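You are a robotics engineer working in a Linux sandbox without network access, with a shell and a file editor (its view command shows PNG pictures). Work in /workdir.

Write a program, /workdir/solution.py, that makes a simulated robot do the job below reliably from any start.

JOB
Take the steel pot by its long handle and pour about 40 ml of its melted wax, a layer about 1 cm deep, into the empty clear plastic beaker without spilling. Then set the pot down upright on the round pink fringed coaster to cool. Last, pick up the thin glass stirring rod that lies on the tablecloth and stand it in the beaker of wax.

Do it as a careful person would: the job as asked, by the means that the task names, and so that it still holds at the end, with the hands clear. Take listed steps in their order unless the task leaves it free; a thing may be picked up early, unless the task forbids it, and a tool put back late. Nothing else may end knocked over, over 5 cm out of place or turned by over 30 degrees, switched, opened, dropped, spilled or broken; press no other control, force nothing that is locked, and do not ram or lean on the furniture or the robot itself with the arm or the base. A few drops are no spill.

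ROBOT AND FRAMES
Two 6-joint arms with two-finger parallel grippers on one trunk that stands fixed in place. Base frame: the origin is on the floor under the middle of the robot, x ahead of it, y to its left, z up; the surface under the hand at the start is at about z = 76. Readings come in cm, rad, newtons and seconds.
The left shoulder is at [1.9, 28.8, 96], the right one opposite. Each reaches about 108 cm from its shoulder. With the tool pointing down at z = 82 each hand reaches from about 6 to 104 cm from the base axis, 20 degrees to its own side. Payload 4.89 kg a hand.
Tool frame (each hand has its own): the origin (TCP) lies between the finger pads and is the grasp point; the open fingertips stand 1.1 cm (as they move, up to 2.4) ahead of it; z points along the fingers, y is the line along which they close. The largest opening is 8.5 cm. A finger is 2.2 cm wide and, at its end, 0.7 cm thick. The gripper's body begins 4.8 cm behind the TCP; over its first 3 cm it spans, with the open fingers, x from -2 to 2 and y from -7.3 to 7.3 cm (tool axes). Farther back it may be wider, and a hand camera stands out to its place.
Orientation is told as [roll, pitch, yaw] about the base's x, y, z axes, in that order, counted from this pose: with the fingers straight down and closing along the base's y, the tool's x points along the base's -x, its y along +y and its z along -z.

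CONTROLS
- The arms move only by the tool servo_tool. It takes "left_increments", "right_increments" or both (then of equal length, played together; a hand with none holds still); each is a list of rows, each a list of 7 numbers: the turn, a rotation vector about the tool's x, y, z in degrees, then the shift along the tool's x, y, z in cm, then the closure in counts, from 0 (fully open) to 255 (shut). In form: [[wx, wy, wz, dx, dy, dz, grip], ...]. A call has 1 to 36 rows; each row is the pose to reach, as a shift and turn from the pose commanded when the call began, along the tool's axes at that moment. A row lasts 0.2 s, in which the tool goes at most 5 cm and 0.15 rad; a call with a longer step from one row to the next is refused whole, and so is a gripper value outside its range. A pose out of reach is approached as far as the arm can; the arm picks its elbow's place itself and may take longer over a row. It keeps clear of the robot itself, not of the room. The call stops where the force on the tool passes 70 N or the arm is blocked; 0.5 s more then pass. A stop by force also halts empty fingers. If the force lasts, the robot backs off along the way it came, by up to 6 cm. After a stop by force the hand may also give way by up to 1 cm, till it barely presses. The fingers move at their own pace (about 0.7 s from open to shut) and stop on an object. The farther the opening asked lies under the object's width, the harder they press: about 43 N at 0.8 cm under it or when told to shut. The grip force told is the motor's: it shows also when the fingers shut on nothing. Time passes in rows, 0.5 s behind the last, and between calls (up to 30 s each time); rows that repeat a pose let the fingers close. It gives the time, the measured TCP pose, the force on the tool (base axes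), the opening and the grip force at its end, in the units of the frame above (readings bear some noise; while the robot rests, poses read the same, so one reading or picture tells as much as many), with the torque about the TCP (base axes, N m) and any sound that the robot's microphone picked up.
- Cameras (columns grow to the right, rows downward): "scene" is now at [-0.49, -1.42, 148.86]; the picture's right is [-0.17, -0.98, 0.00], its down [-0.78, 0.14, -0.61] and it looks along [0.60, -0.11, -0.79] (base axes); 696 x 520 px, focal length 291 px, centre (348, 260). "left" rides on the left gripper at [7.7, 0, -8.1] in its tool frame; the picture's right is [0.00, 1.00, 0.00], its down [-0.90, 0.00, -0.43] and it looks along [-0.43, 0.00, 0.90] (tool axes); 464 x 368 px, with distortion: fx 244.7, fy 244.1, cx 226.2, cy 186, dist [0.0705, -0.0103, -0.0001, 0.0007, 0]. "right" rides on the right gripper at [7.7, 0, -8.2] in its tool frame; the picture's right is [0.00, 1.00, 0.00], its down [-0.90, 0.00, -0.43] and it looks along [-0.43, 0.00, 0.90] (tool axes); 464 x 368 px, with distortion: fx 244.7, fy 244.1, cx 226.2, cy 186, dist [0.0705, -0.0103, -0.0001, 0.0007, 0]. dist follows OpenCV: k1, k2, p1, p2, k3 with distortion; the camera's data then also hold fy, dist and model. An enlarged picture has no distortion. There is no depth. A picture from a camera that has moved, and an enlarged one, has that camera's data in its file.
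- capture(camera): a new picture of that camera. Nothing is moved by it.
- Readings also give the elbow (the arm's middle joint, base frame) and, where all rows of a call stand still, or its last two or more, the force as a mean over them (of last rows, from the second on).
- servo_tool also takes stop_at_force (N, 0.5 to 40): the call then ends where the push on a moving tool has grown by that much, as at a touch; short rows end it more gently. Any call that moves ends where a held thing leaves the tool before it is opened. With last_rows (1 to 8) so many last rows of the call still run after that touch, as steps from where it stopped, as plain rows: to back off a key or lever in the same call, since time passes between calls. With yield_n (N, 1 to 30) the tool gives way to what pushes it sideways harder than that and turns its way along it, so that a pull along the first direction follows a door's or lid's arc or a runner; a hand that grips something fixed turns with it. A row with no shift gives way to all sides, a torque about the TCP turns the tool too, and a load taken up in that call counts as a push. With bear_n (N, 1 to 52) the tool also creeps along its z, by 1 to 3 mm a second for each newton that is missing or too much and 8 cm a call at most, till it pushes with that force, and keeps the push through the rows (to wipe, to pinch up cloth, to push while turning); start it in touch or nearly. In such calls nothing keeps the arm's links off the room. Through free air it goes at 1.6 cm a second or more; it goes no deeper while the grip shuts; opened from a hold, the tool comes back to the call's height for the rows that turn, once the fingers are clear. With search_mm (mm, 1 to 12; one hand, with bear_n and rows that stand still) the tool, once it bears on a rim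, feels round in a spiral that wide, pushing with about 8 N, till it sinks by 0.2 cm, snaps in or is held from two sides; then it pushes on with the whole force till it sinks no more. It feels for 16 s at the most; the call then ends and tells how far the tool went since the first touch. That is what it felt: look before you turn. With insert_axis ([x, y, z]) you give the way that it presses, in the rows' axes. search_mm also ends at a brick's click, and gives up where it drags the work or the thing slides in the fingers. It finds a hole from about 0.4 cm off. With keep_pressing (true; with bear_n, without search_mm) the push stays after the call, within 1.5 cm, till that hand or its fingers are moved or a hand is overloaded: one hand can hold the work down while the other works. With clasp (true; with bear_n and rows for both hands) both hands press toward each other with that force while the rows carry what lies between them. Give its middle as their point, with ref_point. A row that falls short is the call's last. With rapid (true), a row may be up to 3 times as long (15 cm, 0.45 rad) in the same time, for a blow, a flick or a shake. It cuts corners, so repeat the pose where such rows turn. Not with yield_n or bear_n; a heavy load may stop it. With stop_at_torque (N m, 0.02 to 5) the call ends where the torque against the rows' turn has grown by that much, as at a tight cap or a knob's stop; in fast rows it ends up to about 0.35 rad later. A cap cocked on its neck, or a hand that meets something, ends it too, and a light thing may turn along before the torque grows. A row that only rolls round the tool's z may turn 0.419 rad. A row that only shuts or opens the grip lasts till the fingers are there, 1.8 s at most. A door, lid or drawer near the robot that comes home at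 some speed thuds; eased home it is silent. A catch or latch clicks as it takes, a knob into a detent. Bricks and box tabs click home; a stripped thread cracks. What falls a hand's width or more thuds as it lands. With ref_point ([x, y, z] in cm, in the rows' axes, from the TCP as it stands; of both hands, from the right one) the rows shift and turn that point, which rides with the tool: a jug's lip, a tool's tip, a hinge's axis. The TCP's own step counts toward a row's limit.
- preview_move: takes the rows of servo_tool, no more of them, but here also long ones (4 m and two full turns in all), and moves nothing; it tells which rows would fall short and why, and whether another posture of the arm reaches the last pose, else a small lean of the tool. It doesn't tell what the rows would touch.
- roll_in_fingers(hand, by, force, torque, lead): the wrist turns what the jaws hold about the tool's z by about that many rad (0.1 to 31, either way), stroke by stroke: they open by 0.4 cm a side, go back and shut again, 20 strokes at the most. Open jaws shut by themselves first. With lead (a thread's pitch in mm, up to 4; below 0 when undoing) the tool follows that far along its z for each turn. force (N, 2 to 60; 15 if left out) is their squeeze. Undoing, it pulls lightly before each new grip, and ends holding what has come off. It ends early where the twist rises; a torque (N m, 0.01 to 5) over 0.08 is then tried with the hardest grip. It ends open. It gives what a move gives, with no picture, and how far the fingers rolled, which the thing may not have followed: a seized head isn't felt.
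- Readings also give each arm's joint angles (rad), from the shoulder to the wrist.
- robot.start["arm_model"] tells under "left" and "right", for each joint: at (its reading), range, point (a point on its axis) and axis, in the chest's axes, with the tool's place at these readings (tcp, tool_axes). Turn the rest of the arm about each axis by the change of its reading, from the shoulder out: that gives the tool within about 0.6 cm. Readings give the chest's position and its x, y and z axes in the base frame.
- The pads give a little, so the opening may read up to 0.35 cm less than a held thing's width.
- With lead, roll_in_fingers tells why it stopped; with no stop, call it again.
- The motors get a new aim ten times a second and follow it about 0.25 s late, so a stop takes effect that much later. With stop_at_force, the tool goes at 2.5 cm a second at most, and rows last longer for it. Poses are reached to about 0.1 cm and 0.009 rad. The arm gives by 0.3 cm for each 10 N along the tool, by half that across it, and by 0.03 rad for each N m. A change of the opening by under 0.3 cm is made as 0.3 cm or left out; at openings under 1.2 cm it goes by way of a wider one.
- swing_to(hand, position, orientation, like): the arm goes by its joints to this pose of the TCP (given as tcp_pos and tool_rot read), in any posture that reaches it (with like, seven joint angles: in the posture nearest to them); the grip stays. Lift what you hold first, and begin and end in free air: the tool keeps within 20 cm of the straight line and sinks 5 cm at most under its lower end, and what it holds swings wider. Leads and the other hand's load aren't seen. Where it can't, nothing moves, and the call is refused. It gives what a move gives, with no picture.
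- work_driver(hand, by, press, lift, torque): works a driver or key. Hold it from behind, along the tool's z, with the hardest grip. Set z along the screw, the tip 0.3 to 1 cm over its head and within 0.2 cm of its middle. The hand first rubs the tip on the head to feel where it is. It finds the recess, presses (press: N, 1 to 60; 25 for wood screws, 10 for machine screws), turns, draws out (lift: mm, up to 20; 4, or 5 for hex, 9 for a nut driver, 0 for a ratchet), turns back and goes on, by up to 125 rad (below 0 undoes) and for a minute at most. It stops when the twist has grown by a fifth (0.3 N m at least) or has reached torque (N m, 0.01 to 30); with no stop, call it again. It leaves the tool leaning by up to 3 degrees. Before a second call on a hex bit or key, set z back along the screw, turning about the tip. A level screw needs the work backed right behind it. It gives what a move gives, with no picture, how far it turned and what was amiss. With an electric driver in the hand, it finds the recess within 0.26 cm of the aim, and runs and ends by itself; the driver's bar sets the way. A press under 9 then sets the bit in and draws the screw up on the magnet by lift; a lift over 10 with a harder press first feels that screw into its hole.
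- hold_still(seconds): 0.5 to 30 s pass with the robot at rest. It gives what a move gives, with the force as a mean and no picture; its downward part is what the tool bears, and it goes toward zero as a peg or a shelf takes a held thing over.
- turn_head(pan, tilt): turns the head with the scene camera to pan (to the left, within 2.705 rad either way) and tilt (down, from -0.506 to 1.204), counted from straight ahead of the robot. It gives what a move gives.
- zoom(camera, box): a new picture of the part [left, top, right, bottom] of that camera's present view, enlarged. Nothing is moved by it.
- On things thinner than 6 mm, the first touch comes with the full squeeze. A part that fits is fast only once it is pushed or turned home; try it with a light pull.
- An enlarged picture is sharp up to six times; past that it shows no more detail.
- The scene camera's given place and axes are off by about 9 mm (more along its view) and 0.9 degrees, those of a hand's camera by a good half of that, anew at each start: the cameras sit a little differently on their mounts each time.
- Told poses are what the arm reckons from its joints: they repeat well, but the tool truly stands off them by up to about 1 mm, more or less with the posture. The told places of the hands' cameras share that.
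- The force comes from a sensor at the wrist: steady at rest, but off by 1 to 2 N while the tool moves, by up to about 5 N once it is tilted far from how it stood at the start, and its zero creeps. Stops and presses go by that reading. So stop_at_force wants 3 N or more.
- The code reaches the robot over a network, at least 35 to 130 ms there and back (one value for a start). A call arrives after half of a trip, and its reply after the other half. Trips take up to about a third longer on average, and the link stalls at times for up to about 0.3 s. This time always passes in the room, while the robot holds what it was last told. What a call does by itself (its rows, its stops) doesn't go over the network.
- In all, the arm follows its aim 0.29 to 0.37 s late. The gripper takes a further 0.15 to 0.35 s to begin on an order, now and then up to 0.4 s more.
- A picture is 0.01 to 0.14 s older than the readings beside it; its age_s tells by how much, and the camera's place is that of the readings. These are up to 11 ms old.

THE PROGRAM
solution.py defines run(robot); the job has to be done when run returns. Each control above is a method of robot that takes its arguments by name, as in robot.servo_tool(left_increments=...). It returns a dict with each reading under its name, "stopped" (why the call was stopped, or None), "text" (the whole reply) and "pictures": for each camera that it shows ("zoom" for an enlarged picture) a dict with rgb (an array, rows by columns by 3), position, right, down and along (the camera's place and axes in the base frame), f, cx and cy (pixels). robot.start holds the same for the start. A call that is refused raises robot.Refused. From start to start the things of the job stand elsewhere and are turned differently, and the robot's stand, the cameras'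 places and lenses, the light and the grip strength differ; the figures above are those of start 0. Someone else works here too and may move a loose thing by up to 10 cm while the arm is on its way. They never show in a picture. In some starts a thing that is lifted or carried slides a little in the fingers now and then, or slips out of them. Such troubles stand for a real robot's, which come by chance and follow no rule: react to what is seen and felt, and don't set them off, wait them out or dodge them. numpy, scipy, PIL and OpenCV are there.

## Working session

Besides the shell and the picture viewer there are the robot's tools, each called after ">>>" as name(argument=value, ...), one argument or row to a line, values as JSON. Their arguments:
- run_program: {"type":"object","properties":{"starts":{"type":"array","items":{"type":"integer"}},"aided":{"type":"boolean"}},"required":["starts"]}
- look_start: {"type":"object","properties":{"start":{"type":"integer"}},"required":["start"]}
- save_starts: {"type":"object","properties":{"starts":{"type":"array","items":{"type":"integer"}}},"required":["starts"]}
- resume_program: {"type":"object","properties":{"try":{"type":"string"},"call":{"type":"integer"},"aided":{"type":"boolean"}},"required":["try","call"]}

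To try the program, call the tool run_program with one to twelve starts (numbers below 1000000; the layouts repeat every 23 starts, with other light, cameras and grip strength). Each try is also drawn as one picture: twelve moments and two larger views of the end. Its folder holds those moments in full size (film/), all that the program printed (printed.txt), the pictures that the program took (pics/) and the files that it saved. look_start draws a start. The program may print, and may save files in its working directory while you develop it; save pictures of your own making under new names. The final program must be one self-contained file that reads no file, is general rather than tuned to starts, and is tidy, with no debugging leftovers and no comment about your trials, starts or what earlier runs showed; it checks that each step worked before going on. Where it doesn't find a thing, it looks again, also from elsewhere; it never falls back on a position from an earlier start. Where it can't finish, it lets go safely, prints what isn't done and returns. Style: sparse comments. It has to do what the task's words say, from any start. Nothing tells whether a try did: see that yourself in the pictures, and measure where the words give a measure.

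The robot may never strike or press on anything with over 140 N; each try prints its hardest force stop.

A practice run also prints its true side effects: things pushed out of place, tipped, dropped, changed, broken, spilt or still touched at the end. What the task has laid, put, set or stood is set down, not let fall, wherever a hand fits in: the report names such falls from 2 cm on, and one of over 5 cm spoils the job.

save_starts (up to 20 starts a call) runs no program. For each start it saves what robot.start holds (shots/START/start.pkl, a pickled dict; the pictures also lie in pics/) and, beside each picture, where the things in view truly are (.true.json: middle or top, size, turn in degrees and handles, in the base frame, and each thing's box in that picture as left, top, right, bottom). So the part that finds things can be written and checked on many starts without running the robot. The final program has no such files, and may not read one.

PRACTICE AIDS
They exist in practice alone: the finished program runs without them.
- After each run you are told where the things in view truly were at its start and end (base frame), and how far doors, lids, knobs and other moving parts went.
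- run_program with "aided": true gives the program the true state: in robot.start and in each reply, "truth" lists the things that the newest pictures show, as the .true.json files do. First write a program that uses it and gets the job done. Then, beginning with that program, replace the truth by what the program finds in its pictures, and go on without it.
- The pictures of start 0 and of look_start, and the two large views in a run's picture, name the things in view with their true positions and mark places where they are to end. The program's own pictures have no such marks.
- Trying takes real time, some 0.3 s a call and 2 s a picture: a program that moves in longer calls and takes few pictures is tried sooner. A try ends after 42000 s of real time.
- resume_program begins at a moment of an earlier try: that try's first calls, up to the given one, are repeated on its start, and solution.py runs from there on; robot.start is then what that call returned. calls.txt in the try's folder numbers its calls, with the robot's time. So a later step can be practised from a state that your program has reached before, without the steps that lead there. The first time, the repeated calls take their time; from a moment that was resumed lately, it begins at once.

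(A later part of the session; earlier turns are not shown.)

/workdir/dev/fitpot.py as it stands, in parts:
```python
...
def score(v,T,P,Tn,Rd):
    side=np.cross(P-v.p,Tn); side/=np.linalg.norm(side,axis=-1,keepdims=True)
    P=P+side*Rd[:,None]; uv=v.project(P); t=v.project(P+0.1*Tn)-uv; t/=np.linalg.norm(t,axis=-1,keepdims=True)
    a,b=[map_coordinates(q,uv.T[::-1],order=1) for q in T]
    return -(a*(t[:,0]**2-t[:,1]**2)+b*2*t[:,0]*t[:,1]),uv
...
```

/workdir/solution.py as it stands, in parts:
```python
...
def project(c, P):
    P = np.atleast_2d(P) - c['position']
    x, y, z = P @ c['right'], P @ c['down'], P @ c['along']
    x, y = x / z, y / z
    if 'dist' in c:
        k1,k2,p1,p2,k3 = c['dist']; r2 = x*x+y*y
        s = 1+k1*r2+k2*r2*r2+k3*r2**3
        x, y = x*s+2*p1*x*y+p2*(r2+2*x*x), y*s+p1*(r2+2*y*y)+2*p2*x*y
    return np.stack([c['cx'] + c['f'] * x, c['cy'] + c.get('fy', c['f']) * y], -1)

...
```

View /workdir/view/a.png

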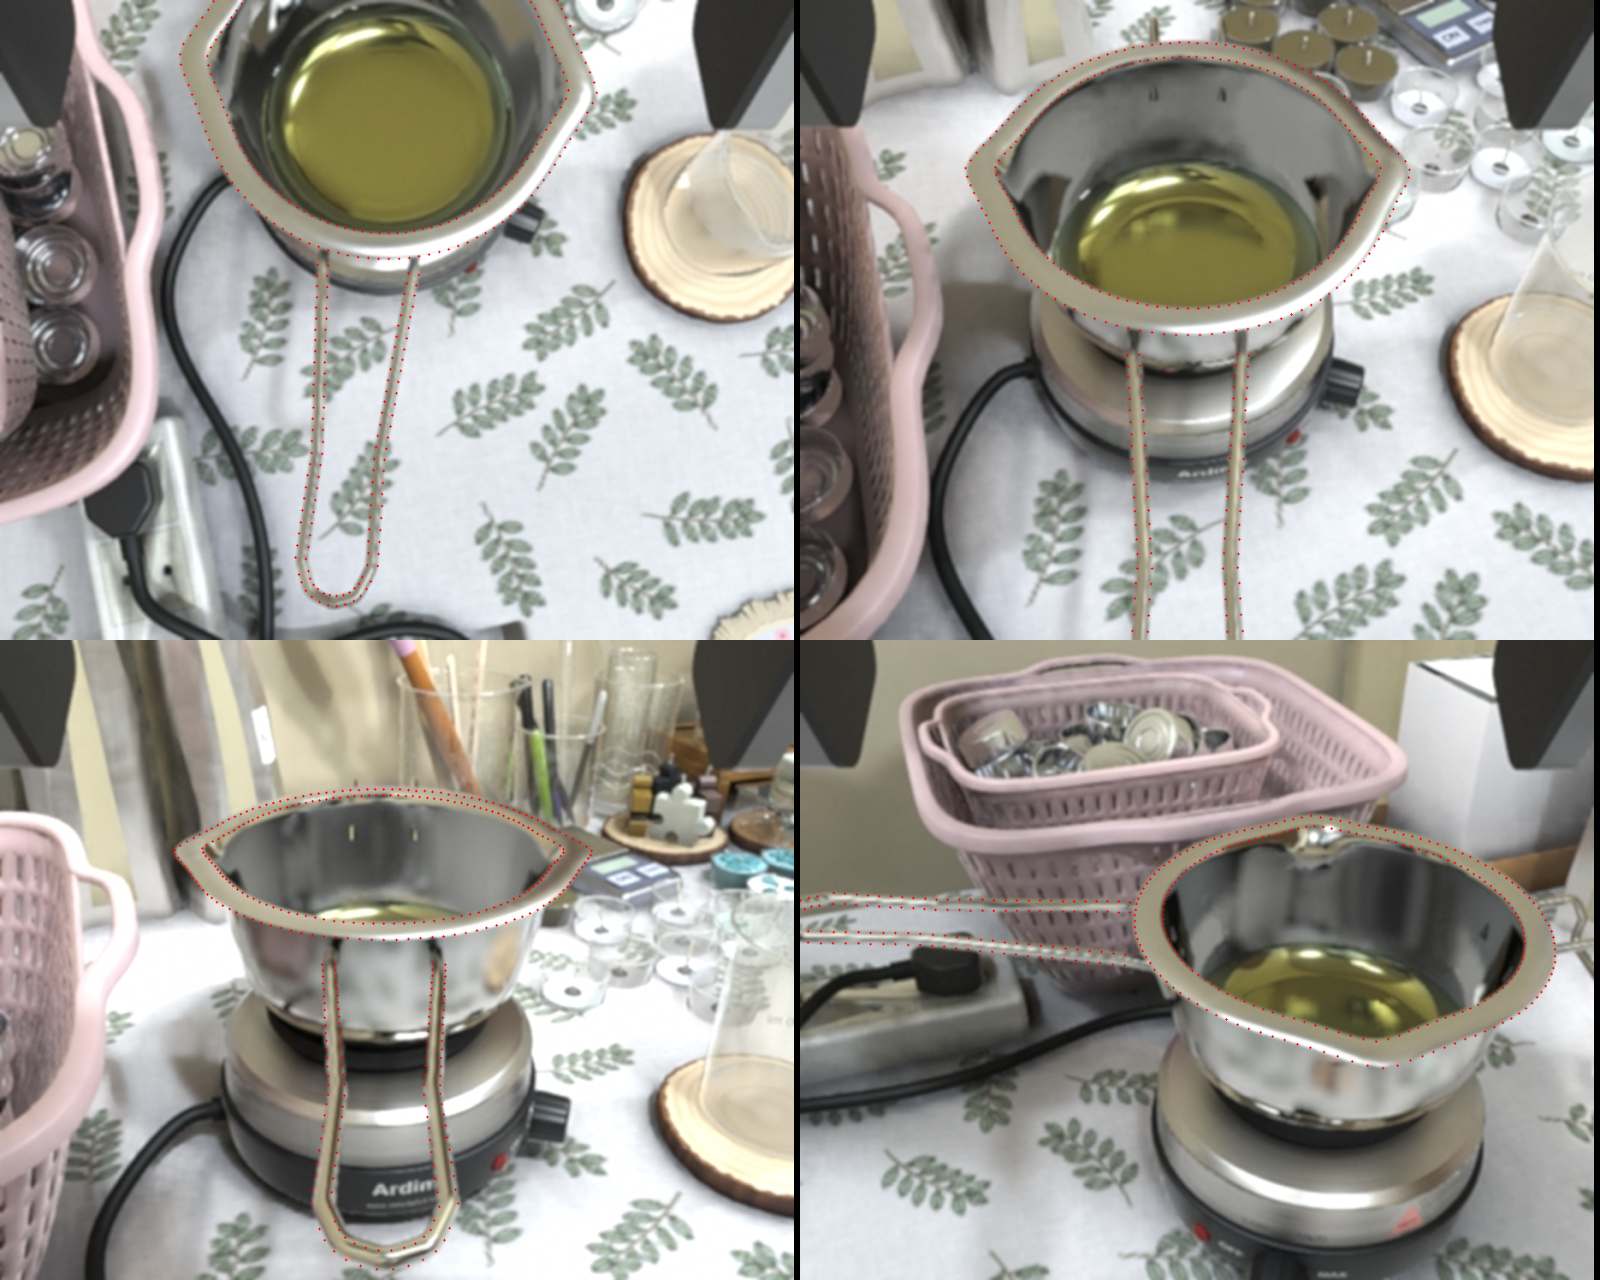

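```bash
cd /workdir; mkdir -p src; cat > src/1_core.py <<'EOF'
"""Pour 40 ml of wax into the beaker, set the pot on the coaster, stand the glass rod in the beaker.

The left hand carries the pot. The right hand's camera reads the level, then that hand takes the rod.
Lengths are in cm, angles in degrees, poses are 4 x 4 matrices in the base frame.
"""
import cv2
import numpy as np
from numpy.linalg import inv, norm
from scipy.optimize import least_squares, minimize
from scipy.spatial.transform import Rotation

X, Y, Z = np.eye(3)


class Unfinished(Exception):
    pass


def unit(v):
    return v / (norm(v, axis=-1, keepdims=True) + 1e-12)


def frame(position=(0, 0, 0), axes=np.eye(3)):
    pose = np.eye(4)
    pose[:3, :3], pose[:3, 3] = axes, position
    return pose


def shift(x, y, z):
    return frame((x, y, z))


def turn(axis, degrees):
    return frame(axes=Rotation.from_rotvec(axis * np.radians(degrees)).as_matrix())


def offset(v):
    return frame(v[3:], Rotation.from_rotvec(v[:3], degrees=True).as_matrix())


def rotation_of(pose):
    return Rotation.from_matrix(pose[:3, :3]).as_rotvec(degrees=True)


def place(pose, points):
    return points @ pose[:3, :3].T + pose[:3, 3]


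def heading(v):
    return np.degrees(np.arctan2(v[1], v[0]))


def tilt_of(pose):
    return np.degrees(np.arccos(np.clip(pose[2, 2], -1, 1)))


def raised(pose, by):
    return shift(0, 0, by) @ pose


def circle(radius, z, count):
    a = np.linspace(0, 2 * np.pi, count, endpoint=False)
    return np.c_[radius * np.cos(a), radius * np.sin(a), np.full(count, float(z))]


def grid(box, z, step):
    x, y = np.meshgrid(np.arange(box[0], box[1], step), np.arange(box[2], box[3], step), indexing="ij")
    return np.stack([x, y, np.full_like(x, z)], -1)


def box_around(point, reach):
    return point[0] - reach, point[0] + reach, point[1] - reach, point[1] + reach


def blur(image, sigma):
    return cv2.GaussianBlur(image, (0, 0), sigma)


DOWN = frame(axes=np.diag([-1.0, 1.0, -1.0]))
WORK_AREA = (26, 102, -50, 40)
OPEN, SHUT = 0, 255

# The pot's frame: origin under the bowl's middle, x from the handle to the bowl.
POT_LIP = np.array([0, -6.3, 6.3])
# Held like this, the handle's tail bears against the palm; a pinch alone lets the pot swing down.
POT_GRASP = shift(-13.2, 0, 5.85) @ turn(Y, -63) @ DOWN @ turn(Z, 180)
PLATE_HEIGHT, SLICE_HEIGHT = 7.2, 1.1
BEAKER_HEIGHT, BEAKER_FLOOR, BEAKER_INNER, BEAKER_OUTER = 9.1, 0.4, 3.2, 3.7
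COASTER_RADIUS, COASTER_HEIGHT = 5.7, 0.4
ROD_LENGTH, ROD_RADIUS = 16.0, 0.25
WAX_DEPTH = 1.2


def closure(width):
    return int(255 * (1 - width / 8.5))


# ---------------------------------------------------------------- cameras

class View:
    """A picture and its camera. `fix` corrects the camera's seat on its mount."""

    def __init__(self, picture, camera, fix, hidden=()):
        self.camera, self.rgb = camera, np.ascontiguousarray(picture["rgb"])
        u, _, vt = np.linalg.svd(np.array([picture["right"], picture["down"], picture["along"]], float).T)
        self.told = frame(picture["position"], u @ vt)
        self.focal = np.array([picture["f"], picture.get("fy", picture["f"])], float)
        self.centre = np.array([picture["cx"], picture["cy"]], float) - 0.5
        self.lens = np.array(picture.get("dist", np.zeros(5)), float)
        self.size = np.array(self.rgb.shape[1::-1])
        self.hidden, self.cache = list(hidden), {}
        self.correct(fix)

    def correct(self, fix):
        pose = self.told @ offset(fix)
        self.position, self.axes = pose[:3, 3], pose[:3, :3]

    def distort(self, n):
        k1, k2, p1, p2 = self.lens[:4]
        x, y = n[..., 0], n[..., 1]
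        r2 = np.minimum(x * x + y * y, 3.0)
        s = 1 + k1 * r2 + k2 * r2 * r2
        return np.stack([x * s + 2 * p1 * x * y + p2 * (r2 + 2 * x * x),
                         y * s + 2 * p2 * x * y + p1 * (r2 + 2 * y * y)], -1)

    def project(self, points):
        q = (points - self.position) @ self.axes
        n = q[..., :2] / np.maximum(q[..., 2:], 0.05)
        return (self.distort(n) if self.lens.any() else n) * self.focal + self.centre

    def on_plane(self, pixels, z):
        seen = (pixels - self.centre) / self.focal
        n = seen.copy()
        for _ in range(6):
            n += seen - self.distort(n)
        rays = np.concatenate([n, np.ones_like(n[..., :1])], -1) @ self.axes.T
        return self.position + rays * (z - self.position[2]) / rays[..., 2:]

    def at(self, image, pixels):
        maps = np.clip(pixels, -99, 9999).astype(np.float32).reshape(-1, pixels.shape[-2], 2)
        values = cv2.remap(image, maps, None, cv2.INTER_LINEAR)
        return values.reshape(pixels.shape[:-1] + image.shape[2:])

    def sample(self, image, points):
        return self.at(image, self.project(points))

    def log(self):
        return np.log(self.rgb.astype(np.float32) + 20)

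    def free(self):
        """1 where neither the hand nor what it holds hides the view."""
        mask = np.ones(self.rgb.shape[:2], np.float32)
        for points in self.hidden:
            hull = cv2.convexHull(np.clip(self.project(points), -3000, 3000).astype(np.int32))
            cv2.fillConvexPoly(mask, hull, 0)
        return mask

    def edges(self, sigma):
        """The edges' doubled direction, at a strength that saturates, and the free mask."""
        if sigma not in self.cache:
            smooth = blur(self.log(), sigma)
            gx, gy = (cv2.Sobel(smooth, -1, i, 1 - i) * sigma / 8 for i in (1, 0))
            a, b, power = (blur(g.mean(2), 0.5 * sigma) for g in (gx * gx - gy * gy, 2 * gx * gy, gx * gx + gy * gy))
            strength, free = np.sqrt(power + 1e-9), self.free()
            weight = free / (strength * (strength + 0.03))
            self.cache[sigma] = np.dstack([a * weight, b * weight, free]).astype(np.float32)
        return self.cache[sigma]


def finger_blocks(width):
    """Corner points of blocks that cover the fingers at this opening, in the tool frame."""
    def block(half, corners):
        return np.array([(x, y, z) for x in (-half, half) for y, z in corners])
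    gap, tip = width / 2, 2.45 - 1.2 * (width / 8.5) ** 3
    pad = block(1.25, [(gap - 0.15, tip), (gap + 0.9, tip), (gap + 2.2, tip - 4.2), (gap - 0.15, tip - 4.2)])
    link = block(2.0, [(gap + 0.3, tip - 4), (gap + 2.7, tip - 4), (max(6.3, gap + 3.1), -6), (1, -6)])
    return [points * [1, side, 1] for points in (pad, link) for side in (1, -1)]


def cloth_matches(a, b, points, step, reach):
    """Pixels of the two views that show the same patches of the tablecloth."""
    flat, usable = [], []
    for view in (a, b):
        grey = view.sample(view.log().mean(2) * view.free(), points)
        usable.append(cv2.erode((grey > np.log(70)).astype(np.uint8), np.ones((5, 5))))
        flat.append(blur(grey, 0.8) - blur(grey, 4))
    half, span = int(2.4 / step), int(reach / step)
    both, pairs = half + span, []
    for i in range(both, points.shape[0] - both, 2 * half):
        for j in range(both, points.shape[1] - both, 2 * half):
            patch = np.s_[i - half:i + half + 1, j - half:j + half + 1]
            if usable[0][patch].mean() < 0.97 or usable[1][patch].mean() < 0.9 or flat[0][patch].std() < 0.02:
                continue
            m = cv2.matchTemplate(flat[1][i - both:i + both + 1, j - both:j + both + 1], flat[0][patch],
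                                  cv2.TM_CCOEFF_NORMED)
            u, v = np.unravel_index(m.argmax(), m.shape)
            if m[u, v] > 0.75 and 0 < min(u, v) and max(u, v) < 2 * span:
                du, dv = ((c[2] - c[0]) / (4 * c[1] - 2 * c[0] - 2 * c[2] + 1e-9)
                          for c in (m[u - 1:u + 2, v], m[u, v - 1:v + 2]))
                pairs.append([points[i, j], points[i, j] + step * np.array([u + du - span, v + dv - span, 0])])
    pairs = np.reshape(pairs, (-1, 2, 3))
    return a.project(pairs[:, 0]), b.project(pairs[:, 1])


def calibrate(views, box, table):
    """The mount corrections and the table's height that make all views of the cloth agree."""
    cameras = sorted({view.camera for view in views})
    x = np.r_[np.zeros(6 * len(cameras)), table]

    def fixes(x):
        return dict(zip(cameras, x[:-1].reshape(-1, 6)))

    def gaps(x):
        for view in views:
            view.correct(fixes(x)[view.camera])
        return np.concatenate([(b.project(a.on_plane(pa, x[-1])) - pb).ravel() * 250 / b.focal[0]
                               for a, b, pa, pb in links])

    for step, reach, scales in ((0.25, 5.0, (5, 1)), (0.15, 0.9, (0.3,))):
        points = grid(box, x[-1], step)
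        links = [(a, b, *cloth_matches(a, b, points, step, reach)) for i, a in enumerate(views) for b in views[i + 1:]
                 if b.camera != "scene" or a.camera != "scene"]
        links = [link for link in links if len(link[2]) >= 4]
        if {view.camera for link in links for view in link[:2]} != set(cameras):
            return None
        for scale in scales:
            x = least_squares(lambda x: np.r_[gaps(x), 0.3 * x[:-1]], x, loss="cauchy", f_scale=scale, max_nfev=25).x
        error = np.median(np.abs(gaps(x)))
    return (fixes(x), x[-1]) if error < 0.5 else None


EOF
cat > src/2_see.py <<'EOF'
# ---------------------------------------------------------------- finding things

def outline(curves):
    """Points, tangents and sideways offsets of the edges of curves, each given with its thickness."""
    parts = []
    for points, radius in curves:
        tangents = unit(np.gradient(points, axis=0))
        parts += [(points, tangents, np.full((len(points), 1), r)) for r in {radius, -radius}]
    return [np.concatenate(column) for column in zip(*parts)]


def pot_rim(radius, spout, count=72):
    ring = circle(1.0, 0, count)
    from_spout = np.degrees(np.arccos(np.abs(ring[:, 1:2])))
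    return ring * (radius + spout * np.exp(-(from_spout / 11.4) ** 1.5)) + 6.1 * Z


def pot_wire(side):
    back = np.arange(7.4, 17.9, 0.5)
    return np.c_[-back, side * np.interp(back, [7, 14, 18], [1.7, 1.1, 1.25]),
                 np.interp(back, [7, 14, 18], [5.35, 5.87, 6.05])]


POT_LOOP = circle(1.12, 6.05, 16)[5:12] - 17.9 * X
POT_OUTLINE = outline([(pot_rim(7.02, 0.76), 0), (pot_rim(6.07, 0.66), 0),
                       (pot_wire(1), 0.18), (pot_wire(-1), 0.18), (POT_LOOP, 0.18)])
POT_BOWL = np.r_[pot_rim(7.05, 0.8, 48), circle(6.3, 5.5, 48), circle(5.8, 3, 48), circle(5.3, 0.8, 48),
                 circle(4.5, 0, 48)]


def edge_scores(view, shape, poses, sigma):
    """For each pose and outline point: how well the picture's edge runs along it, and whether it is in view."""
    points, tangents, radii = shape
    axes = np.swapaxes(poses[..., :3, :3], -1, -2)
    points, tangents = points @ axes + poses[..., None, :3, 3], tangents @ axes
    points = points + radii * unit(np.cross(points - view.position, tangents))
    pixels = view.project(points)
    tx, ty = np.moveaxis(unit(view.project(points + 0.1 * tangents) - pixels), -1, 0)
    a, b, free = np.moveaxis(view.at(view.edges(sigma), pixels), -1, 0)
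    return a * (ty * ty - tx * tx) - 2 * b * tx * ty, free


def outline_match(views, shape, poses, grain):
    """Mean edge score over the views; `grain` is the blur at the thing, in cm."""
    total = seen = 0
    middle = poses[..., :3, 3].reshape(-1, 3).mean(0)
    for view in views:
        pixels = grain * view.focal[0] / norm(middle - view.position)
        scores, free = edge_scores(view, shape, poses, max(0.8, round(2 * pixels) / 2))
        total, seen = total + scores.sum(-1), seen + free.sum(-1)
    return total / (seen + 0.1 * len(shape[0]) * len(views))


def refine(score, pose_of, steps, grains):
    """Climbs to the parameters that score best, from coarse blur to fine."""
    x = np.zeros(len(steps))
    for grain in grains:
        simplex = x + np.r_[[np.zeros(len(x))], np.eye(len(x)) * 2 * grain]
        best = minimize(lambda v: -score(pose_of(v * steps), grain), x, method="Nelder-Mead",
                        options=dict(initial_simplex=simplex, xatol=0.1 * grain, fatol=2e-4, maxfev=600))
        x = best.x
    return pose_of(x * steps), -best.fun


def fit_standing_pot(views, guess):
    return refine(lambda pose, grain: outline_match(views, POT_OUTLINE, pose, grain),
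                  lambda v: shift(*v[:3]) @ guess @ turn(Z, v[3]), np.array([1, 1, 0.7, 5]), (0.25, 0.12, 0.06))


def fit_held_pot(views, guess):
    pivot = frame(POT_GRASP[:3, 3])
    return refine(lambda pose, grain: outline_match(views, POT_OUTLINE, pose, grain),
                  lambda v: guess @ pivot @ offset(v) @ inv(pivot), np.array([8, 5, 3, 1, 0.4, 1]), (0.25, 0.12, 0.06))


def wax_depth(empty, view, beaker):
    """The wax's depth: from where its yellow begins on the near wall to where it ends on the far wall."""
    def yellow(v):
        red, green, blue = np.moveaxis(blur(v.log(), 1.5), -1, 0)
        return green - blue
    gain = yellow(view) - yellow(empty)
    heights = np.arange(-1.0, 4.5, 0.02)
    towards = heading(view.position - beaker)

    def wall(angles):
        feet = np.array([place(turn(Z, towards + a), BEAKER_INNER * X) for a in angles])
        return view.sample(gain, beaker + feet[:, None] + (BEAKER_FLOOR + heights[:, None]) * Z)

    near, far = wall(np.linspace(-35, 35, 15)), wall(np.linspace(130, 230, 25))
    clear = np.median(far[:, heights > 3.5])
    full = np.median(far[:, (heights > -0.8) & (heights < -0.2)]) - clear
    if full < 0.06:
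        return 0.0
    floor = heights[np.cumsum(near - clear - full / 2, 1)[:, heights < 1].argmin(1)]
    top = heights[np.cumsum(far - clear - full / 2, 1).argmax(1)]
    return float(np.clip(np.median(top) - np.median(floor), 0, None))


EOF
cat > src/3_rig.py <<'EOF'
# ---------------------------------------------------------------- the robot

class Rig:
    """The robot's controls, in poses and views."""

    def __init__(self, robot):
        self.robot, self.state = robot, robot.start
        self.grip = {"left": OPEN, "right": OPEN}
        self.fix = {camera: np.zeros(6) for camera in ("left", "right", "scene")}
        self.wide = {camera: self.view(robot.start, camera) for camera in self.fix}
        self.mount = {hand: inv(self.tool(hand)) @ self.wide[hand].told for hand in self.grip}

    def tool(self, hand):
        axes = Rotation.from_euler("xyz", self.state[hand + "_tool_rot"]).as_matrix()
        return frame(self.state[hand + "_tcp_pos"], axes) @ DOWN

    def width(self, hand):
        return self.state[hand + "_grip_width"]

    def view(self, reply, camera):
        hidden = [] if camera == "scene" else [place(self.tool(camera), b) for b in finger_blocks(self.width(camera))]
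        pictures = reply["pictures"]
        return View(pictures["zoom" if "zoom" in pictures else camera], camera, self.fix[camera], hidden)

    def look(self, camera):
        return self.view(self.robot.capture(camera=camera), camera)

    def zoom(self, camera, point, radius):
        """An enlarged picture that takes in a ball about the point."""
        wide = self.wide[camera]
        if camera != "scene":
            wide.told = self.tool(camera) @ self.mount[camera]
        wide.correct(self.fix[camera])
        pixels = wide.project(point + radius * np.r_[np.eye(3), -np.eye(3)])
        half = np.clip((np.ptp(pixels, axis=0) / wide.size).max(), 1 / 6, 1) * wide.size / 2
        middle = np.clip((pixels.min(0) + pixels.max(0)) / 2, half, wide.size - half)
        box = [int(round(v)) for v in np.r_[middle - half, middle + half]]
        return self.view(self.robot.zoom(camera=camera, box=box), camera)

    def rows(self, hand, poses, base=None):
        back = inv(self.tool(hand) if base is None else base)
        return [np.r_[rotation_of(step), step[:3, 3], self.grip[hand]].tolist() for step in back @ np.array(poses)]

    def follow(self, hand, poses, base=None, **options):
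        """Goes through the poses, one a row. Returns whether it came to the last."""
        for i in range(0, len(poses), 36):
            rows = self.rows(hand, poses[i:i + 36], poses[i - 1] if i else base)
            self.state = self.robot.servo_tool(**{hand + "_increments": rows}, **options)
            if self.state["stopped"]:
                return False
        miss = inv(poses[-1]) @ self.tool(hand)
        return norm(miss[:3, 3]) < 1.0 and norm(rotation_of(miss)) < 3

    def line(self, start, end, step):
        """Poses from start to end that ease in and out and lie at most `step` apart."""
        way, spin = end[:3, 3] - start[:3, 3], rotation_of(end @ inv(start))
        count = int(np.ceil(1.3 * max(norm(way) / step, norm(spin) / min(7, 2.5 * step), 0.1)))
        t = np.arange(1, count + 1) / count
        return [frame(start[:3, 3] + s * way, offset(np.r_[s * spin, 0, 0, 0])[:3, :3] @ start[:3, :3])
                for s in t - 0.28 * np.sin(2 * np.pi * t) / (2 * np.pi)]

    def try_move(self, hand, pose, step=4.0, **options):
        return self.follow(hand, self.line(self.tool(hand), pose, step), **options)

    def move(self, hand, pose, step=4.0):
        if not (self.try_move(hand, pose, step) or not self.state["stopped"] and self.try_move(hand, pose, step)):
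            raise Unfinished(f"the {hand} arm did not get where it had to go ({self.state['stopped']})")

    def travel(self, hand, pose, height, step=4.0):
        """Moves by way of a safe height."""
        now = self.tool(hand)
        if now[2, 3] < height - 1:
            self.move(hand, raised(now, height - now[2, 3]), step)
        if pose[2, 3] < height:
            self.move(hand, raised(pose, height - pose[2, 3]), step)
        self.move(hand, pose, step)

    def reaches(self, hand, poses):
        reply = self.robot.preview_move(**{hand + "_increments": self.rows(hand, poses)})
        return "fall short" not in reply["text"]

    def set_grip(self, hand, counts):
        self.grip[hand] = counts
        self.state = self.robot.servo_tool(**{hand + "_increments": [[0, 0, 0, 0, 0, 0, counts]]})

    def rest(self, seconds):
        self.state = self.robot.hold_still(seconds=seconds)

    def aimed(self, hand, target, distance, yaw, slant):
        """The tool pose whose camera looks at the target, `slant` from straight down; the left camera rides on top."""
        lean = np.degrees(np.arccos(self.mount[hand][2, 2]))
        tool = turn(Z, yaw) @ (turn(Y, -slant - lean) @ DOWN @ turn(Z, 180) if hand == "left"
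                               else turn(Y, lean - slant) @ DOWN)
        return frame(target - place(tool @ self.mount[hand], distance * Z)) @ tool

    def turn_wrist_over(self, pose):
        """Brings the left hand to the pose in the posture that has the wrist above a level tool."""
        like = np.array(self.state["left_joint angles"])
        like[4:] = like[1] + like[3] - 2.1, -np.pi / 2, 0
        angles = Rotation.from_matrix((pose @ DOWN)[:3, :3]).as_euler("xyz")
        self.state = self.robot.swing_to(hand="left", position=pose[:3, 3].tolist(), orientation=angles.tolist(),
                                         like=like.tolist())


EOF
cat > dev/collect.py <<'EOF'
import pickle, time
LOG=[]; TAG=['start']; TRUTH={}
_view=Rig.view
def view(self, reply, camera):
    v=_view(self,reply,camera)
    pic=reply['pictures']['zoom' if 'zoom' in reply['pictures'] else camera]
    tr={t['name']:t for t in reply.get('truth',[]) if t['name'] in ('melting pot','plastic beaker','fringed coaster','glass stirring rod')}
    for n,t in tr.items():
        o=TRUTH.get(n)
        if o and norm(np.array(o['centre'])-t['centre'])>0.25 and n not in HELD: print('  MOVED',n,o['centre'],'->',t['centre'],o['yaw'],t['yaw'],'at',TAG[0],self.state['time_s'])
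    TRUTH.update(tr)
    LOG.append(dict(tag=TAG[0],camera=camera,pic=dict(pic),hidden=v.hidden,truth=dict(TRUTH),fresh=list(tr),t=self.state['time_s'],tools={h:self.tool(h) for h in ('left','right')},width={h:self.width(h) for h in ('left','right')}))
    return v
Rig.view=view
HELD=set()
def true_pot():
    t=TRUTH['melting pot']; T=frame([*t['centre'][:2],t['foot_top_z'][0]])@turn(Z,t['yaw']+90)@shift(5,0,0); return T
def true_beaker():
    t=TRUTH['plastic beaker']; return np.array([*t['centre'][:2],t['foot_top_z'][0]])
def true_coaster():
    t=TRUTH['fringed coaster']; return np.array([*t['centre'][:2],76.])
def true_rod():
    t=TRUTH['glass stirring rod']; return frame([*t['centre'][:2],76.25])@turn(Z,t['yaw']+90)
def tag(s): TAG[0]=s
def show(T): return np.round(np.r_[rotation_of(T),T[:3,3]],2).tolist()

def run(robot):
    try: job(robot)
    finally:
        pickle.dump(LOG,open('log.pkl','wb'))
def job(robot):
    rig=Rig(robot); table=76
    cal=[rig.view(robot.start,h) for h in ('left','right')]
    rig.move('right',shift(48,-52,112)@DOWN)
    rig.move('left',shift(48,42,115)@DOWN)
    rig.state=robot.turn_head(pan=-0.05,tilt=0.85); tag('survey')
    rig.wide['scene']=rig.look('scene')
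    sv=[rig.zoom('scene',np.array([x,y,76.]),r) for x,y,r in [(47,-25,20),(47,10,20),(80,-18,24),(80,18,24)]]
    M=(true_coaster()+true_rod()[:3,3]+true_beaker())/3; M[2]=76
    tag('cal')
    for d,yaw,sl in [(40,15,30),(25,-25,0),(30,70,45)]:
        rig.move('right',rig.aimed('right',M+[0,-5,0],d,yaw,sl)); cal.append(rig.look('right'))
    rig.move('right',shift(48,-52,112)@DOWN)
    rig.move('left',shift(55,20,112)@DOWN)
    rig.turn_wrist_over(shift(62,15,108)@turn(Z,-19)@frame(axes=POT_GRASP[:3,:3]))
    for d,yaw,sl in [(40,-25,25),(26,-55,5)]:
        rig.move('left',rig.aimed('left',M+[4,4,0],d,yaw,sl)); cal.append(rig.look('left'))
    t=time.process_time()
    fix,table=calibrate(cal+sv,(M[0]-30,M[0]+25,M[1]-35,M[1]+25),76.); rig.fix=fix
    print('cal',{k:np.round(v,2).tolist() for k,v in fix.items()},round(table,2),round(time.process_time()-t,1))
    LOG.append(dict(tag='fix',fix=fix,table=table))
    pot=true_pot(); tag('pot_top')
    rig.travel('left',rig.aimed('left',place(pot,np.array([-6,0,6.])),26,heading(pot[:3,0]),10),103)
    vs=[rig.look('left')]
    rig.set_grip('left',closure(5.5)); tag('pot_pre'); pot=true_pot()
    rig.move('left',raised(pot@POT_GRASP,6)); vs.append(rig.look('left'))
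    est,sc=fit_standing_pot(vs,true_pot()@offset(np.array([0,0,3,.4,-.4,.3]))); print('pot',show(inv(true_pot())@est),sc)
    pot=true_pot()
    rig.move('left',raised(pot@POT_GRASP,6))
    rig.try_move('left',pot@POT_GRASP,1.0,stop_at_force=5); tag('pot_at'); rig.look('left')
    rig.set_grip('left',SHUT); HELD.add('melting pot'); held=inv(POT_GRASP)
    def track(tg):
        nonlocal held
        tag(tg); v=rig.look('left'); T,sc=fit_held_pot([v],rig.tool('left')@held); held=inv(rig.tool('left'))@T
        tr=TRUTH['melting pot']; print(tg,rig.state['time_s'],'held',show(inv(frame(POT_GRASP[:3,3]))@POT_GRASP@held@frame(POT_GRASP[:3,3])),round(sc,2),'err',np.round(place(T,np.array([-5,0,3.25]))-tr['centre'],1),round(tilt_of(T),1),tr['tilt'],rig.width('left'))
    track('pot_shut')
    rig.move('left',raised(pot@POT_GRASP,2),0.5); track('pot_lift')
    rig.move('left',raised(pot,6.5)@inv(held),1); track('pot_up')
    B=true_beaker()
    rig.travel('right',rig.aimed('right',B+3*Z,24,65,68),100); tag('beaker')
    rig.zoom('right',B+4.5*Z,8); rig.zoom('scene',B+4.5*Z,14); B=true_beaker()
    def pouring(a):
        T=turn(Z,-20)@turn(X,a); lip=B+place(turn(Z,-20),0.6*Y)
        T=frame(lip-place(T,POT_LIP))@T; P=place(T,POT_BOWL)
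        gap=np.maximum(norm((P-B)[:,:2],axis=1)-BEAKER_OUTER,0)
        need=np.where(gap<1.3,B[2]+BEAKER_HEIGHT+np.sqrt(np.maximum(1.69-gap**2,0)),table+PLATE_HEIGHT+1.2)
        return raised(T,(need-P[:,2]).max())@inv(held)
    p0=pouring(0); p0[2,3]=max(p0[2,3],rig.tool('left')[2,3])
    rig.move('left',p0,1.5); track('over'); tag('beaker2')
    rig.zoom('right',B+4.5*Z,8); rig.zoom('scene',B+4.5*Z,14)
    if norm(B-true_beaker())>0.3:
        B=true_beaker(); rig.travel('right',rig.aimed('right',B+3*Z,24,65,68),100)
        p0=pouring(0); p0[2,3]=max(p0[2,3],rig.tool('left')[2,3]); rig.move('left',p0,1.5)
    rig.move('left',pouring(0),1)
    rig.follow('left',[pouring(a) for a in np.arange(2,31,2)]); track('tilt30'); tag('empty')
    empty=rig.zoom('right',B+2*Z,5); a=30; depth=0; k=0
    while a<85 and depth<WAX_DEPTH-0.08:
        da=2.0 if depth==0 else np.clip((WAX_DEPTH-depth)/0.13*0.5,0.4,1.5)
        rig.follow('left',[pouring(a+da*i/3) for i in (1,2,3)]); a+=da; rig.rest(0.5); tag(f'level {a:.1f}')
        depth=wax_depth(empty,rig.zoom('right',B+2*Z,5),B); print(f'({a:.1f} {depth:.2f})',end=' '); k+=1
        if k%5==0: print(); track('pour')
    rig.follow('left',[pouring(a-i) for i in (3,6,9,12)]); rig.rest(3); tag('final')
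    print('final',wax_depth(empty,rig.zoom('right',B+2*Z,5),B)); rig.zoom('right',B+5*Z,8)
    rig.follow('left',[pouring(x) for x in np.arange(a-15,-1,-3)]); track('back')
    C=true_coaster()
    rig.travel('right',shift(48,-52,112)@DOWN,100); tag('coaster'); rig.zoom('scene',C,18); C=true_coaster()
    for yaw in (-30,-20,-40,-10,0,10,20):
        goal=frame(C+0.4*Z)@turn(Z,yaw)
        if rig.reaches('left',[raised(goal,h)@inv(held) for h in (13,6,-0.5)]): break
    print('yaw',yaw)
    rig.move('left',raised(goal,13)@inv(held),2); track('above'); tag('coaster2'); rig.zoom('scene',C,18)
    C=true_coaster(); goal=frame(C+0.4*Z)@turn(Z,yaw)
    rig.move('left',raised(goal,5)@inv(held),1.5); track('above5'); tag('coaster3'); rig.zoom('scene',C,18)
    for h in (1.0,0.4,0.2,0,-0.2,-0.4):
        rig.move('left',raised(goal,h)@inv(held),0.8); rig.rest(1)
        print(h,rig.state['left_wrist_force'],rig.state['left_ft_torque'],end='; ')
    print(); track('down')
    rig.set_grip('left',closure(5.5)); rig.move('left',raised(rig.tool('left'),8),1.5); tag('placed'); rig.look('left')
    print(TRUTH['melting pot'],C, true_pot()[:3,3]); pot=true_pot()
    rig.set_grip('left',OPEN)
    rig.travel('left',rig.aimed('left',B+10*Z,32,-55,50),105)
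    rod=true_rod(); tag('rod'); rig.zoom('scene',rod[:3,3],18); rod=true_rod()
    if norm(place(rod,5.5*X)-pot[:3,3])<14: rod=rod@turn(Z,180)
    yaw=heading(rod[:3,0]); yaw+=360*(yaw<-150)
    G=shift(5.5,0,0)@turn(Y,10)@DOWN@shift(0,0,-2.35)
    rig.move('right',frame(rod[:3,3]+28*Z)@turn(Z,yaw/2)@DOWN)
    rig.move('right',raised(rod@G,14)); tag('rod_top'); rig.look('right')
    rig.set_grip('right',closure(2.2)); r2=true_rod(); rod=r2 if r2[:3,0]@rod[:3,0]>0 else r2@turn(Z,180)
    rig.move('right',raised(rod@G,14)); rig.move('right',raised(rod@G,3),2); tag('rod_near'); rig.look('right')
    rig.move('right',raised(rod@G,0.6),1)
    rig.try_move('right',raised(rod@G,-0.8),0.1,stop_at_force=3); print('touch',rig.state['stopped'],rig.tool('right')[:3,3],(rod@G)[:3,3],rig.state['right_wrist_force'])
    rig.rest(0.5); print(rig.tool('right')[:3,3],rig.state['right_wrist_force'])
    rig.move('right',raised(rig.tool('right'),0.12),0.5); print(rig.tool('right')[:3,3],rig.state['right_wrist_force'])
    rig.set_grip('right',SHUT); HELD.add('glass stirring rod'); print('rod width',rig.width('right'),rig.state['right_wrist_force'])
    heldr=inv(rig.tool('right'))@rod
    def trackr(tg):
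        tag(tg); T=rig.tool('right')@heldr; rig.look('right'); rig.zoom('scene',T[:3,3],12); rig.look('left')
        t=TRUTH['glass stirring rod']; print(tg,rig.width('right'),np.round(T[:3,3]-t['centre'],1),t['tilt'],round(np.degrees(np.arccos(T[2,0])),1))
    rig.move('right',raised(rig.tool('right'),3),1); trackr('rod_lift')
    rig.move('right',raised(rig.tool('right'),15),2)
    rig.move('right',frame(rig.tool('right')[:3,3])@turn(Z,(yaw+35)/2)@DOWN,3)
    B=true_beaker()
    def standing(x,lean,h): return frame(B+(BEAKER_FLOOR+h)*Z)@turn(Z,35)@shift(x,0,0)@turn(Y,lean-90)@shift(8,0,0)@inv(heldr)
    rig.move('right',raised(standing(0,25,12)@shift(0,0,0),0),3) if False else None
    up=standing(0,22,12); rig.move('right',frame([*rig.tool('right')[:2,3],up[2,3]],up[:3,:3]),3); trackr('rod_up')
    rig.move('right',up,2.5); trackr('rod_over'); tag('beaker3'); rig.zoom('left',B+8*Z,12); B=true_beaker()
    rig.move('right',standing(0,22,12),2); rig.move('right',standing(-1.2,22,6),1); rig.move('right',standing(-2.3,26,1.5),1); trackr('rod_in')
    rig.try_move('right',standing(-2.4,28,-0.5),0.1,stop_at_force=3); print('floor',rig.state['stopped'],(rig.tool('right')@inv(standing(-2.4,28,0)))[:3,3],rig.state['right_wrist_force'])
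    trackr('rod_down')
    rig.set_grip('right',closure(3)); rig.move('right',rig.tool('right')@shift(0,0,-8),1.5); trackr('rod_left')
    print(TRUTH['glass stirring rod'],TRUTH['plastic beaker'])
EOF
cat src/1_core.py src/2_see.py src/3_rig.py dev/collect.py > solution.py; python3 -c "import solution"
```

```text
(no output)
```

>>> run_program(
  starts=[1],
  aided=true,
)

```text
start 1: the program crashed; ended at 123 s after 97 calls; force stops 0; side effects: spilled 35 ml or g; melting pot was dropped, not set down; something was spilt; picture: runs/009_start1/film.png
truly, at the start (base frame, cm): melting pot middle [83.2, 17.4, 86.4], turned -109.0 degrees; plastic beaker middle [81.8, -0.5, 81.6], turned -132.0 degrees; fringed coaster middle [55.6, -1.1, 76.2], turned -50.0 degrees; glass stirring rod middle [48.0, -18.0, 76.2], turned -90.0 degrees; wax beaker top [81.8, -0.5, 77.5], turned -132.0 degrees; power strip switch middle [66.9, 31.2, 79.0], turned to 12.0 degrees (shut -12.0, open 12.0); empty tealight tin middle [82.5, 35.6, 86.8], turned -93.0 degrees; hot plate plug middle [75.0, 31.3, 79.0], turned -90.0 degrees; empty tealight tin middle [81.3, 35.2, 84.7], turned -74.0 degrees; empty tealight tin middle [85.1, 34.5, 87.2], turned -80.0 degrees; empty tealight tin middle [80.3, 37.2, 84.0], turned -91.0 degrees; power strip middle [71.3, 31.3, 77.4], turned -90.0 degrees; empty tealight tin middle [80.0, 39.6, 85.5], turned -90.0 degrees; hot plate cord middle [68.8, 25.7, 74.9]; empty tealight tin middle [79.9, 42.8, 87.0], turned -107.0 degrees; empty tealight tin middle [87.9, 36.5, 87.8], turned -76.0 degrees
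truly, at the end (base frame, cm): melting pot middle [43.5, -7.9, 79.2], turned -96.0 degrees; plastic beaker middle [81.8, -0.5, 81.6], turned -132.0 degrees; fringed coaster middle [55.6, -1.1, 76.2], turned -51.0 degrees; glass stirring rod middle [48.0, -18.0, 76.2], turned -90.0 degrees; wax beaker top [81.8, -0.5, 77.5], turned -132.0 degrees; hot plate cord middle [68.8, 25.7, 74.9]; paper tissue middle [72.3, -13.7, 76.2], its own corners [[74.5, -9.2, 76.0], [74.1, -9.1, 76.1], [74.0, -9.1, 76.1], [74.4, -9.3, 76.2]], 29% lying open; paper tissue middle [72.4, -15.2, 76.5], its own corners [[73.8, -10.4, 76.2], [73.4, -10.4, 76.2], [73.4, -10.4, 76.3], [73.8, -10.5, 76.4]], 28% lying open; paper tissue middle [73.1, -16.4, 76.7], its own corners [[73.5, -11.4, 76.6], [73.1, -11.4, 76.6], [73.1, -11.4, 76.7], [73.5, -11.5, 76.7]], 29% lying open; power strip middle [71.3, 31.3, 77.4], turned -90.0 degrees; wood slice coaster middle [81.4, -0.1, 76.5], turned -50.0 degrees; hot plate plug middle [75.0, 31.3, 79.0], turned -90.0 degrees; heat dial middle [83.6, 9.9, 78.2], turned to 0.0 degrees (shut 0.0, open 180.0)
truly, parts that move: power strip switch turns from -12 (shut) to 12 (open) degrees: 12 at the start, 12 to 12 on the way, 12 at the end; heat dial turns from 0 (shut) to 180 (open) degrees: 0 at the start, 0 to 0 on the way, 0 at the end
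cal {'left': [-0.0, 0.44, -0.25, 0.21, -0.35, 0.84], 'right': [-0.03, -0.32, -0.03, 0.2, 0.09, 0.02], 'scene': [0.31, -0.21, -0.29, 0.33, -0.55, -0.37]} 75.97 6.1
pot [0.0, 0.0, 0.15, -0.1, 0.14, 0.03] 0.566985106002971
pot_shut 53.7 held [-1.38, 0.74, 0.07, -0.11, 0.04, 0.03] 0.53 err [-0.1  0.  -0.1] 1.2 0 3.24
pot_lift 55.9 held [-0.76, 0.7, -0.02, -0.11, 0.07, 0.07] 0.52 err [-0.   0.1 -0.1] 1.3 1 3.24
pot_up 58.1 held [-0.67, 0.67, 0.1, -0.11, 0.04, 0.05] 0.55 err [-0.   0.1 -0.1] 0.2 1 3.24
over 66.9 held [-7.99, 6.51, 0.03, 0.1, 0.11, -0.26] 0.56 err [-0.1  0.2  0.1] 9.4 9 3.0
tilt30 73.0 held [-7.31, 5.53, 0.27, 0.1, 0.06, -0.48] 0.56 err [-0.1  0.2  0. ] 30.6 30 3.0
(32.0 0.00) (34.0 0.00) (36.0 0.00) (38.0 0.00) (40.0 0.00) 
pour 86.4 held [-7.35, 5.85, 0.53, 0.08, -0.02, -0.4] 0.56 err [-0.1  0.2  0. ] 39.8 39 3.0
(42.0 0.00) (44.0 0.00) (46.0 0.00) (48.0 0.34) (49.5 0.54) 
pour 99.7 held [-8.96, 6.07, 0.13, 0.14, 0.04, -0.46] 0.57 err [ 0.   0.1 -0.1] 47.8 48 3.0
(51.0 1.16) final 1.160000000000001
back 111.5 held [-8.71, 6.46, 0.17, 0.14, 0.1, -0.33] 0.51 err [-0.1  0.2 -0.1] 0.6 1 3.0
yaw -30
above 122.2 held [-9.11, 7.69, 2.66, -0.95, 0.41, 0.79] 0.17 err [0.9 2.6 8.9] 1.0 91 2.52
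Traceback (most recent call last):
  File "solution.py", line 461, in run
    try: job(robot)
         ~~~^^^^^^^
  File "solution.py", line 536, in job
    rig.move('left',raised(goal,5)@inv(held),1.5); track('above5'); tag('coaster3'); rig.zoom('scene',C,18)
    ~~~~~~~~^^^^^^^^^^^^^^^^^^^^^^^^^^^^^^^^^^^^^
  File "solution.py", line 396, in move
    raise Unfinished(f"the {hand} arm did not get where it had to go ({self.state['stopped']})")
<run_path>.Unfinished: the left arm did not get where it had to go (stopped in row 1 (left hand): the held thing left the tool; the commanded pose is now the measured one)
```

```bash
cd /workdir; cat $(ls -d runs/* | tail -1)/printed.txt
```

```text
cal {'left': [-0.0, 0.44, -0.25, 0.21, -0.35, 0.84], 'right': [-0.03, -0.32, -0.03, 0.2, 0.09, 0.02], 'scene': [0.31, -0.21, -0.29, 0.33, -0.55, -0.37]} 75.97 6.1
pot [0.0, 0.0, 0.15, -0.1, 0.14, 0.03] 0.566985106002971
pot_shut 53.7 held [-1.38, 0.74, 0.07, -0.11, 0.04, 0.03] 0.53 err [-0.1  0.  -0.1] 1.2 0 3.24
pot_lift 55.9 held [-0.76, 0.7, -0.02, -0.11, 0.07, 0.07] 0.52 err [-0.   0.1 -0.1] 1.3 1 3.24
pot_up 58.1 held [-0.67, 0.67, 0.1, -0.11, 0.04, 0.05] 0.55 err [-0.   0.1 -0.1] 0.2 1 3.24
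over 66.9 held [-7.99, 6.51, 0.03, 0.1, 0.11, -0.26] 0.56 err [-0.1  0.2  0.1] 9.4 9 3.0
tilt30 73.0 held [-7.31, 5.53, 0.27, 0.1, 0.06, -0.48] 0.56 err [-0.1  0.2  0. ] 30.6 30 3.0
(32.0 0.00) (34.0 0.00) (36.0 0.00) (38.0 0.00) (40.0 0.00) 
pour 86.4 held [-7.35, 5.85, 0.53, 0.08, -0.02, -0.4] 0.56 err [-0.1  0.2  0. ] 39.8 39 3.0
(42.0 0.00) (44.0 0.00) (46.0 0.00) (48.0 0.34) (49.5 0.54) 
pour 99.7 held [-8.96, 6.07, 0.13, 0.14, 0.04, -0.46] 0.57 err [ 0.   0.1 -0.1] 47.8 48 3.0
(51.0 1.16) final 1.160000000000001
back 111.5 held [-8.71, 6.46, 0.17, 0.14, 0.1, -0.33] 0.51 err [-0.1  0.2 -0.1] 0.6 1 3.0
yaw -30
above 122.2 held [-9.11, 7.69, 2.66, -0.95, 0.41, 0.79] 0.17 err [0.9 2.6 8.9] 1.0 91 2.52
Traceback (most recent call last):
  File "solution.py", line 461, in run
    try: job(robot)
         ~~~^^^^^^^
  File "solution.py", line 536, in job
    rig.move('left',raised(goal,5)@inv(held),1.5); track('above5'); tag('coaster3'); rig.zoom('scene',C,18)
    ~~~~~~~~^^^^^^^^^^^^^^^^^^^^^^^^^^^^^^^^^^^^^
  File "solution.py", line 396, in move
    raise Unfinished(f"the {hand} arm did not get where it had to go ({self.state['stopped']})")
<run_path>.Unfinished: the left arm did not get where it had to go (stopped in row 1 (left hand): the held thing left the tool; the commanded pose is now the measured one)
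```

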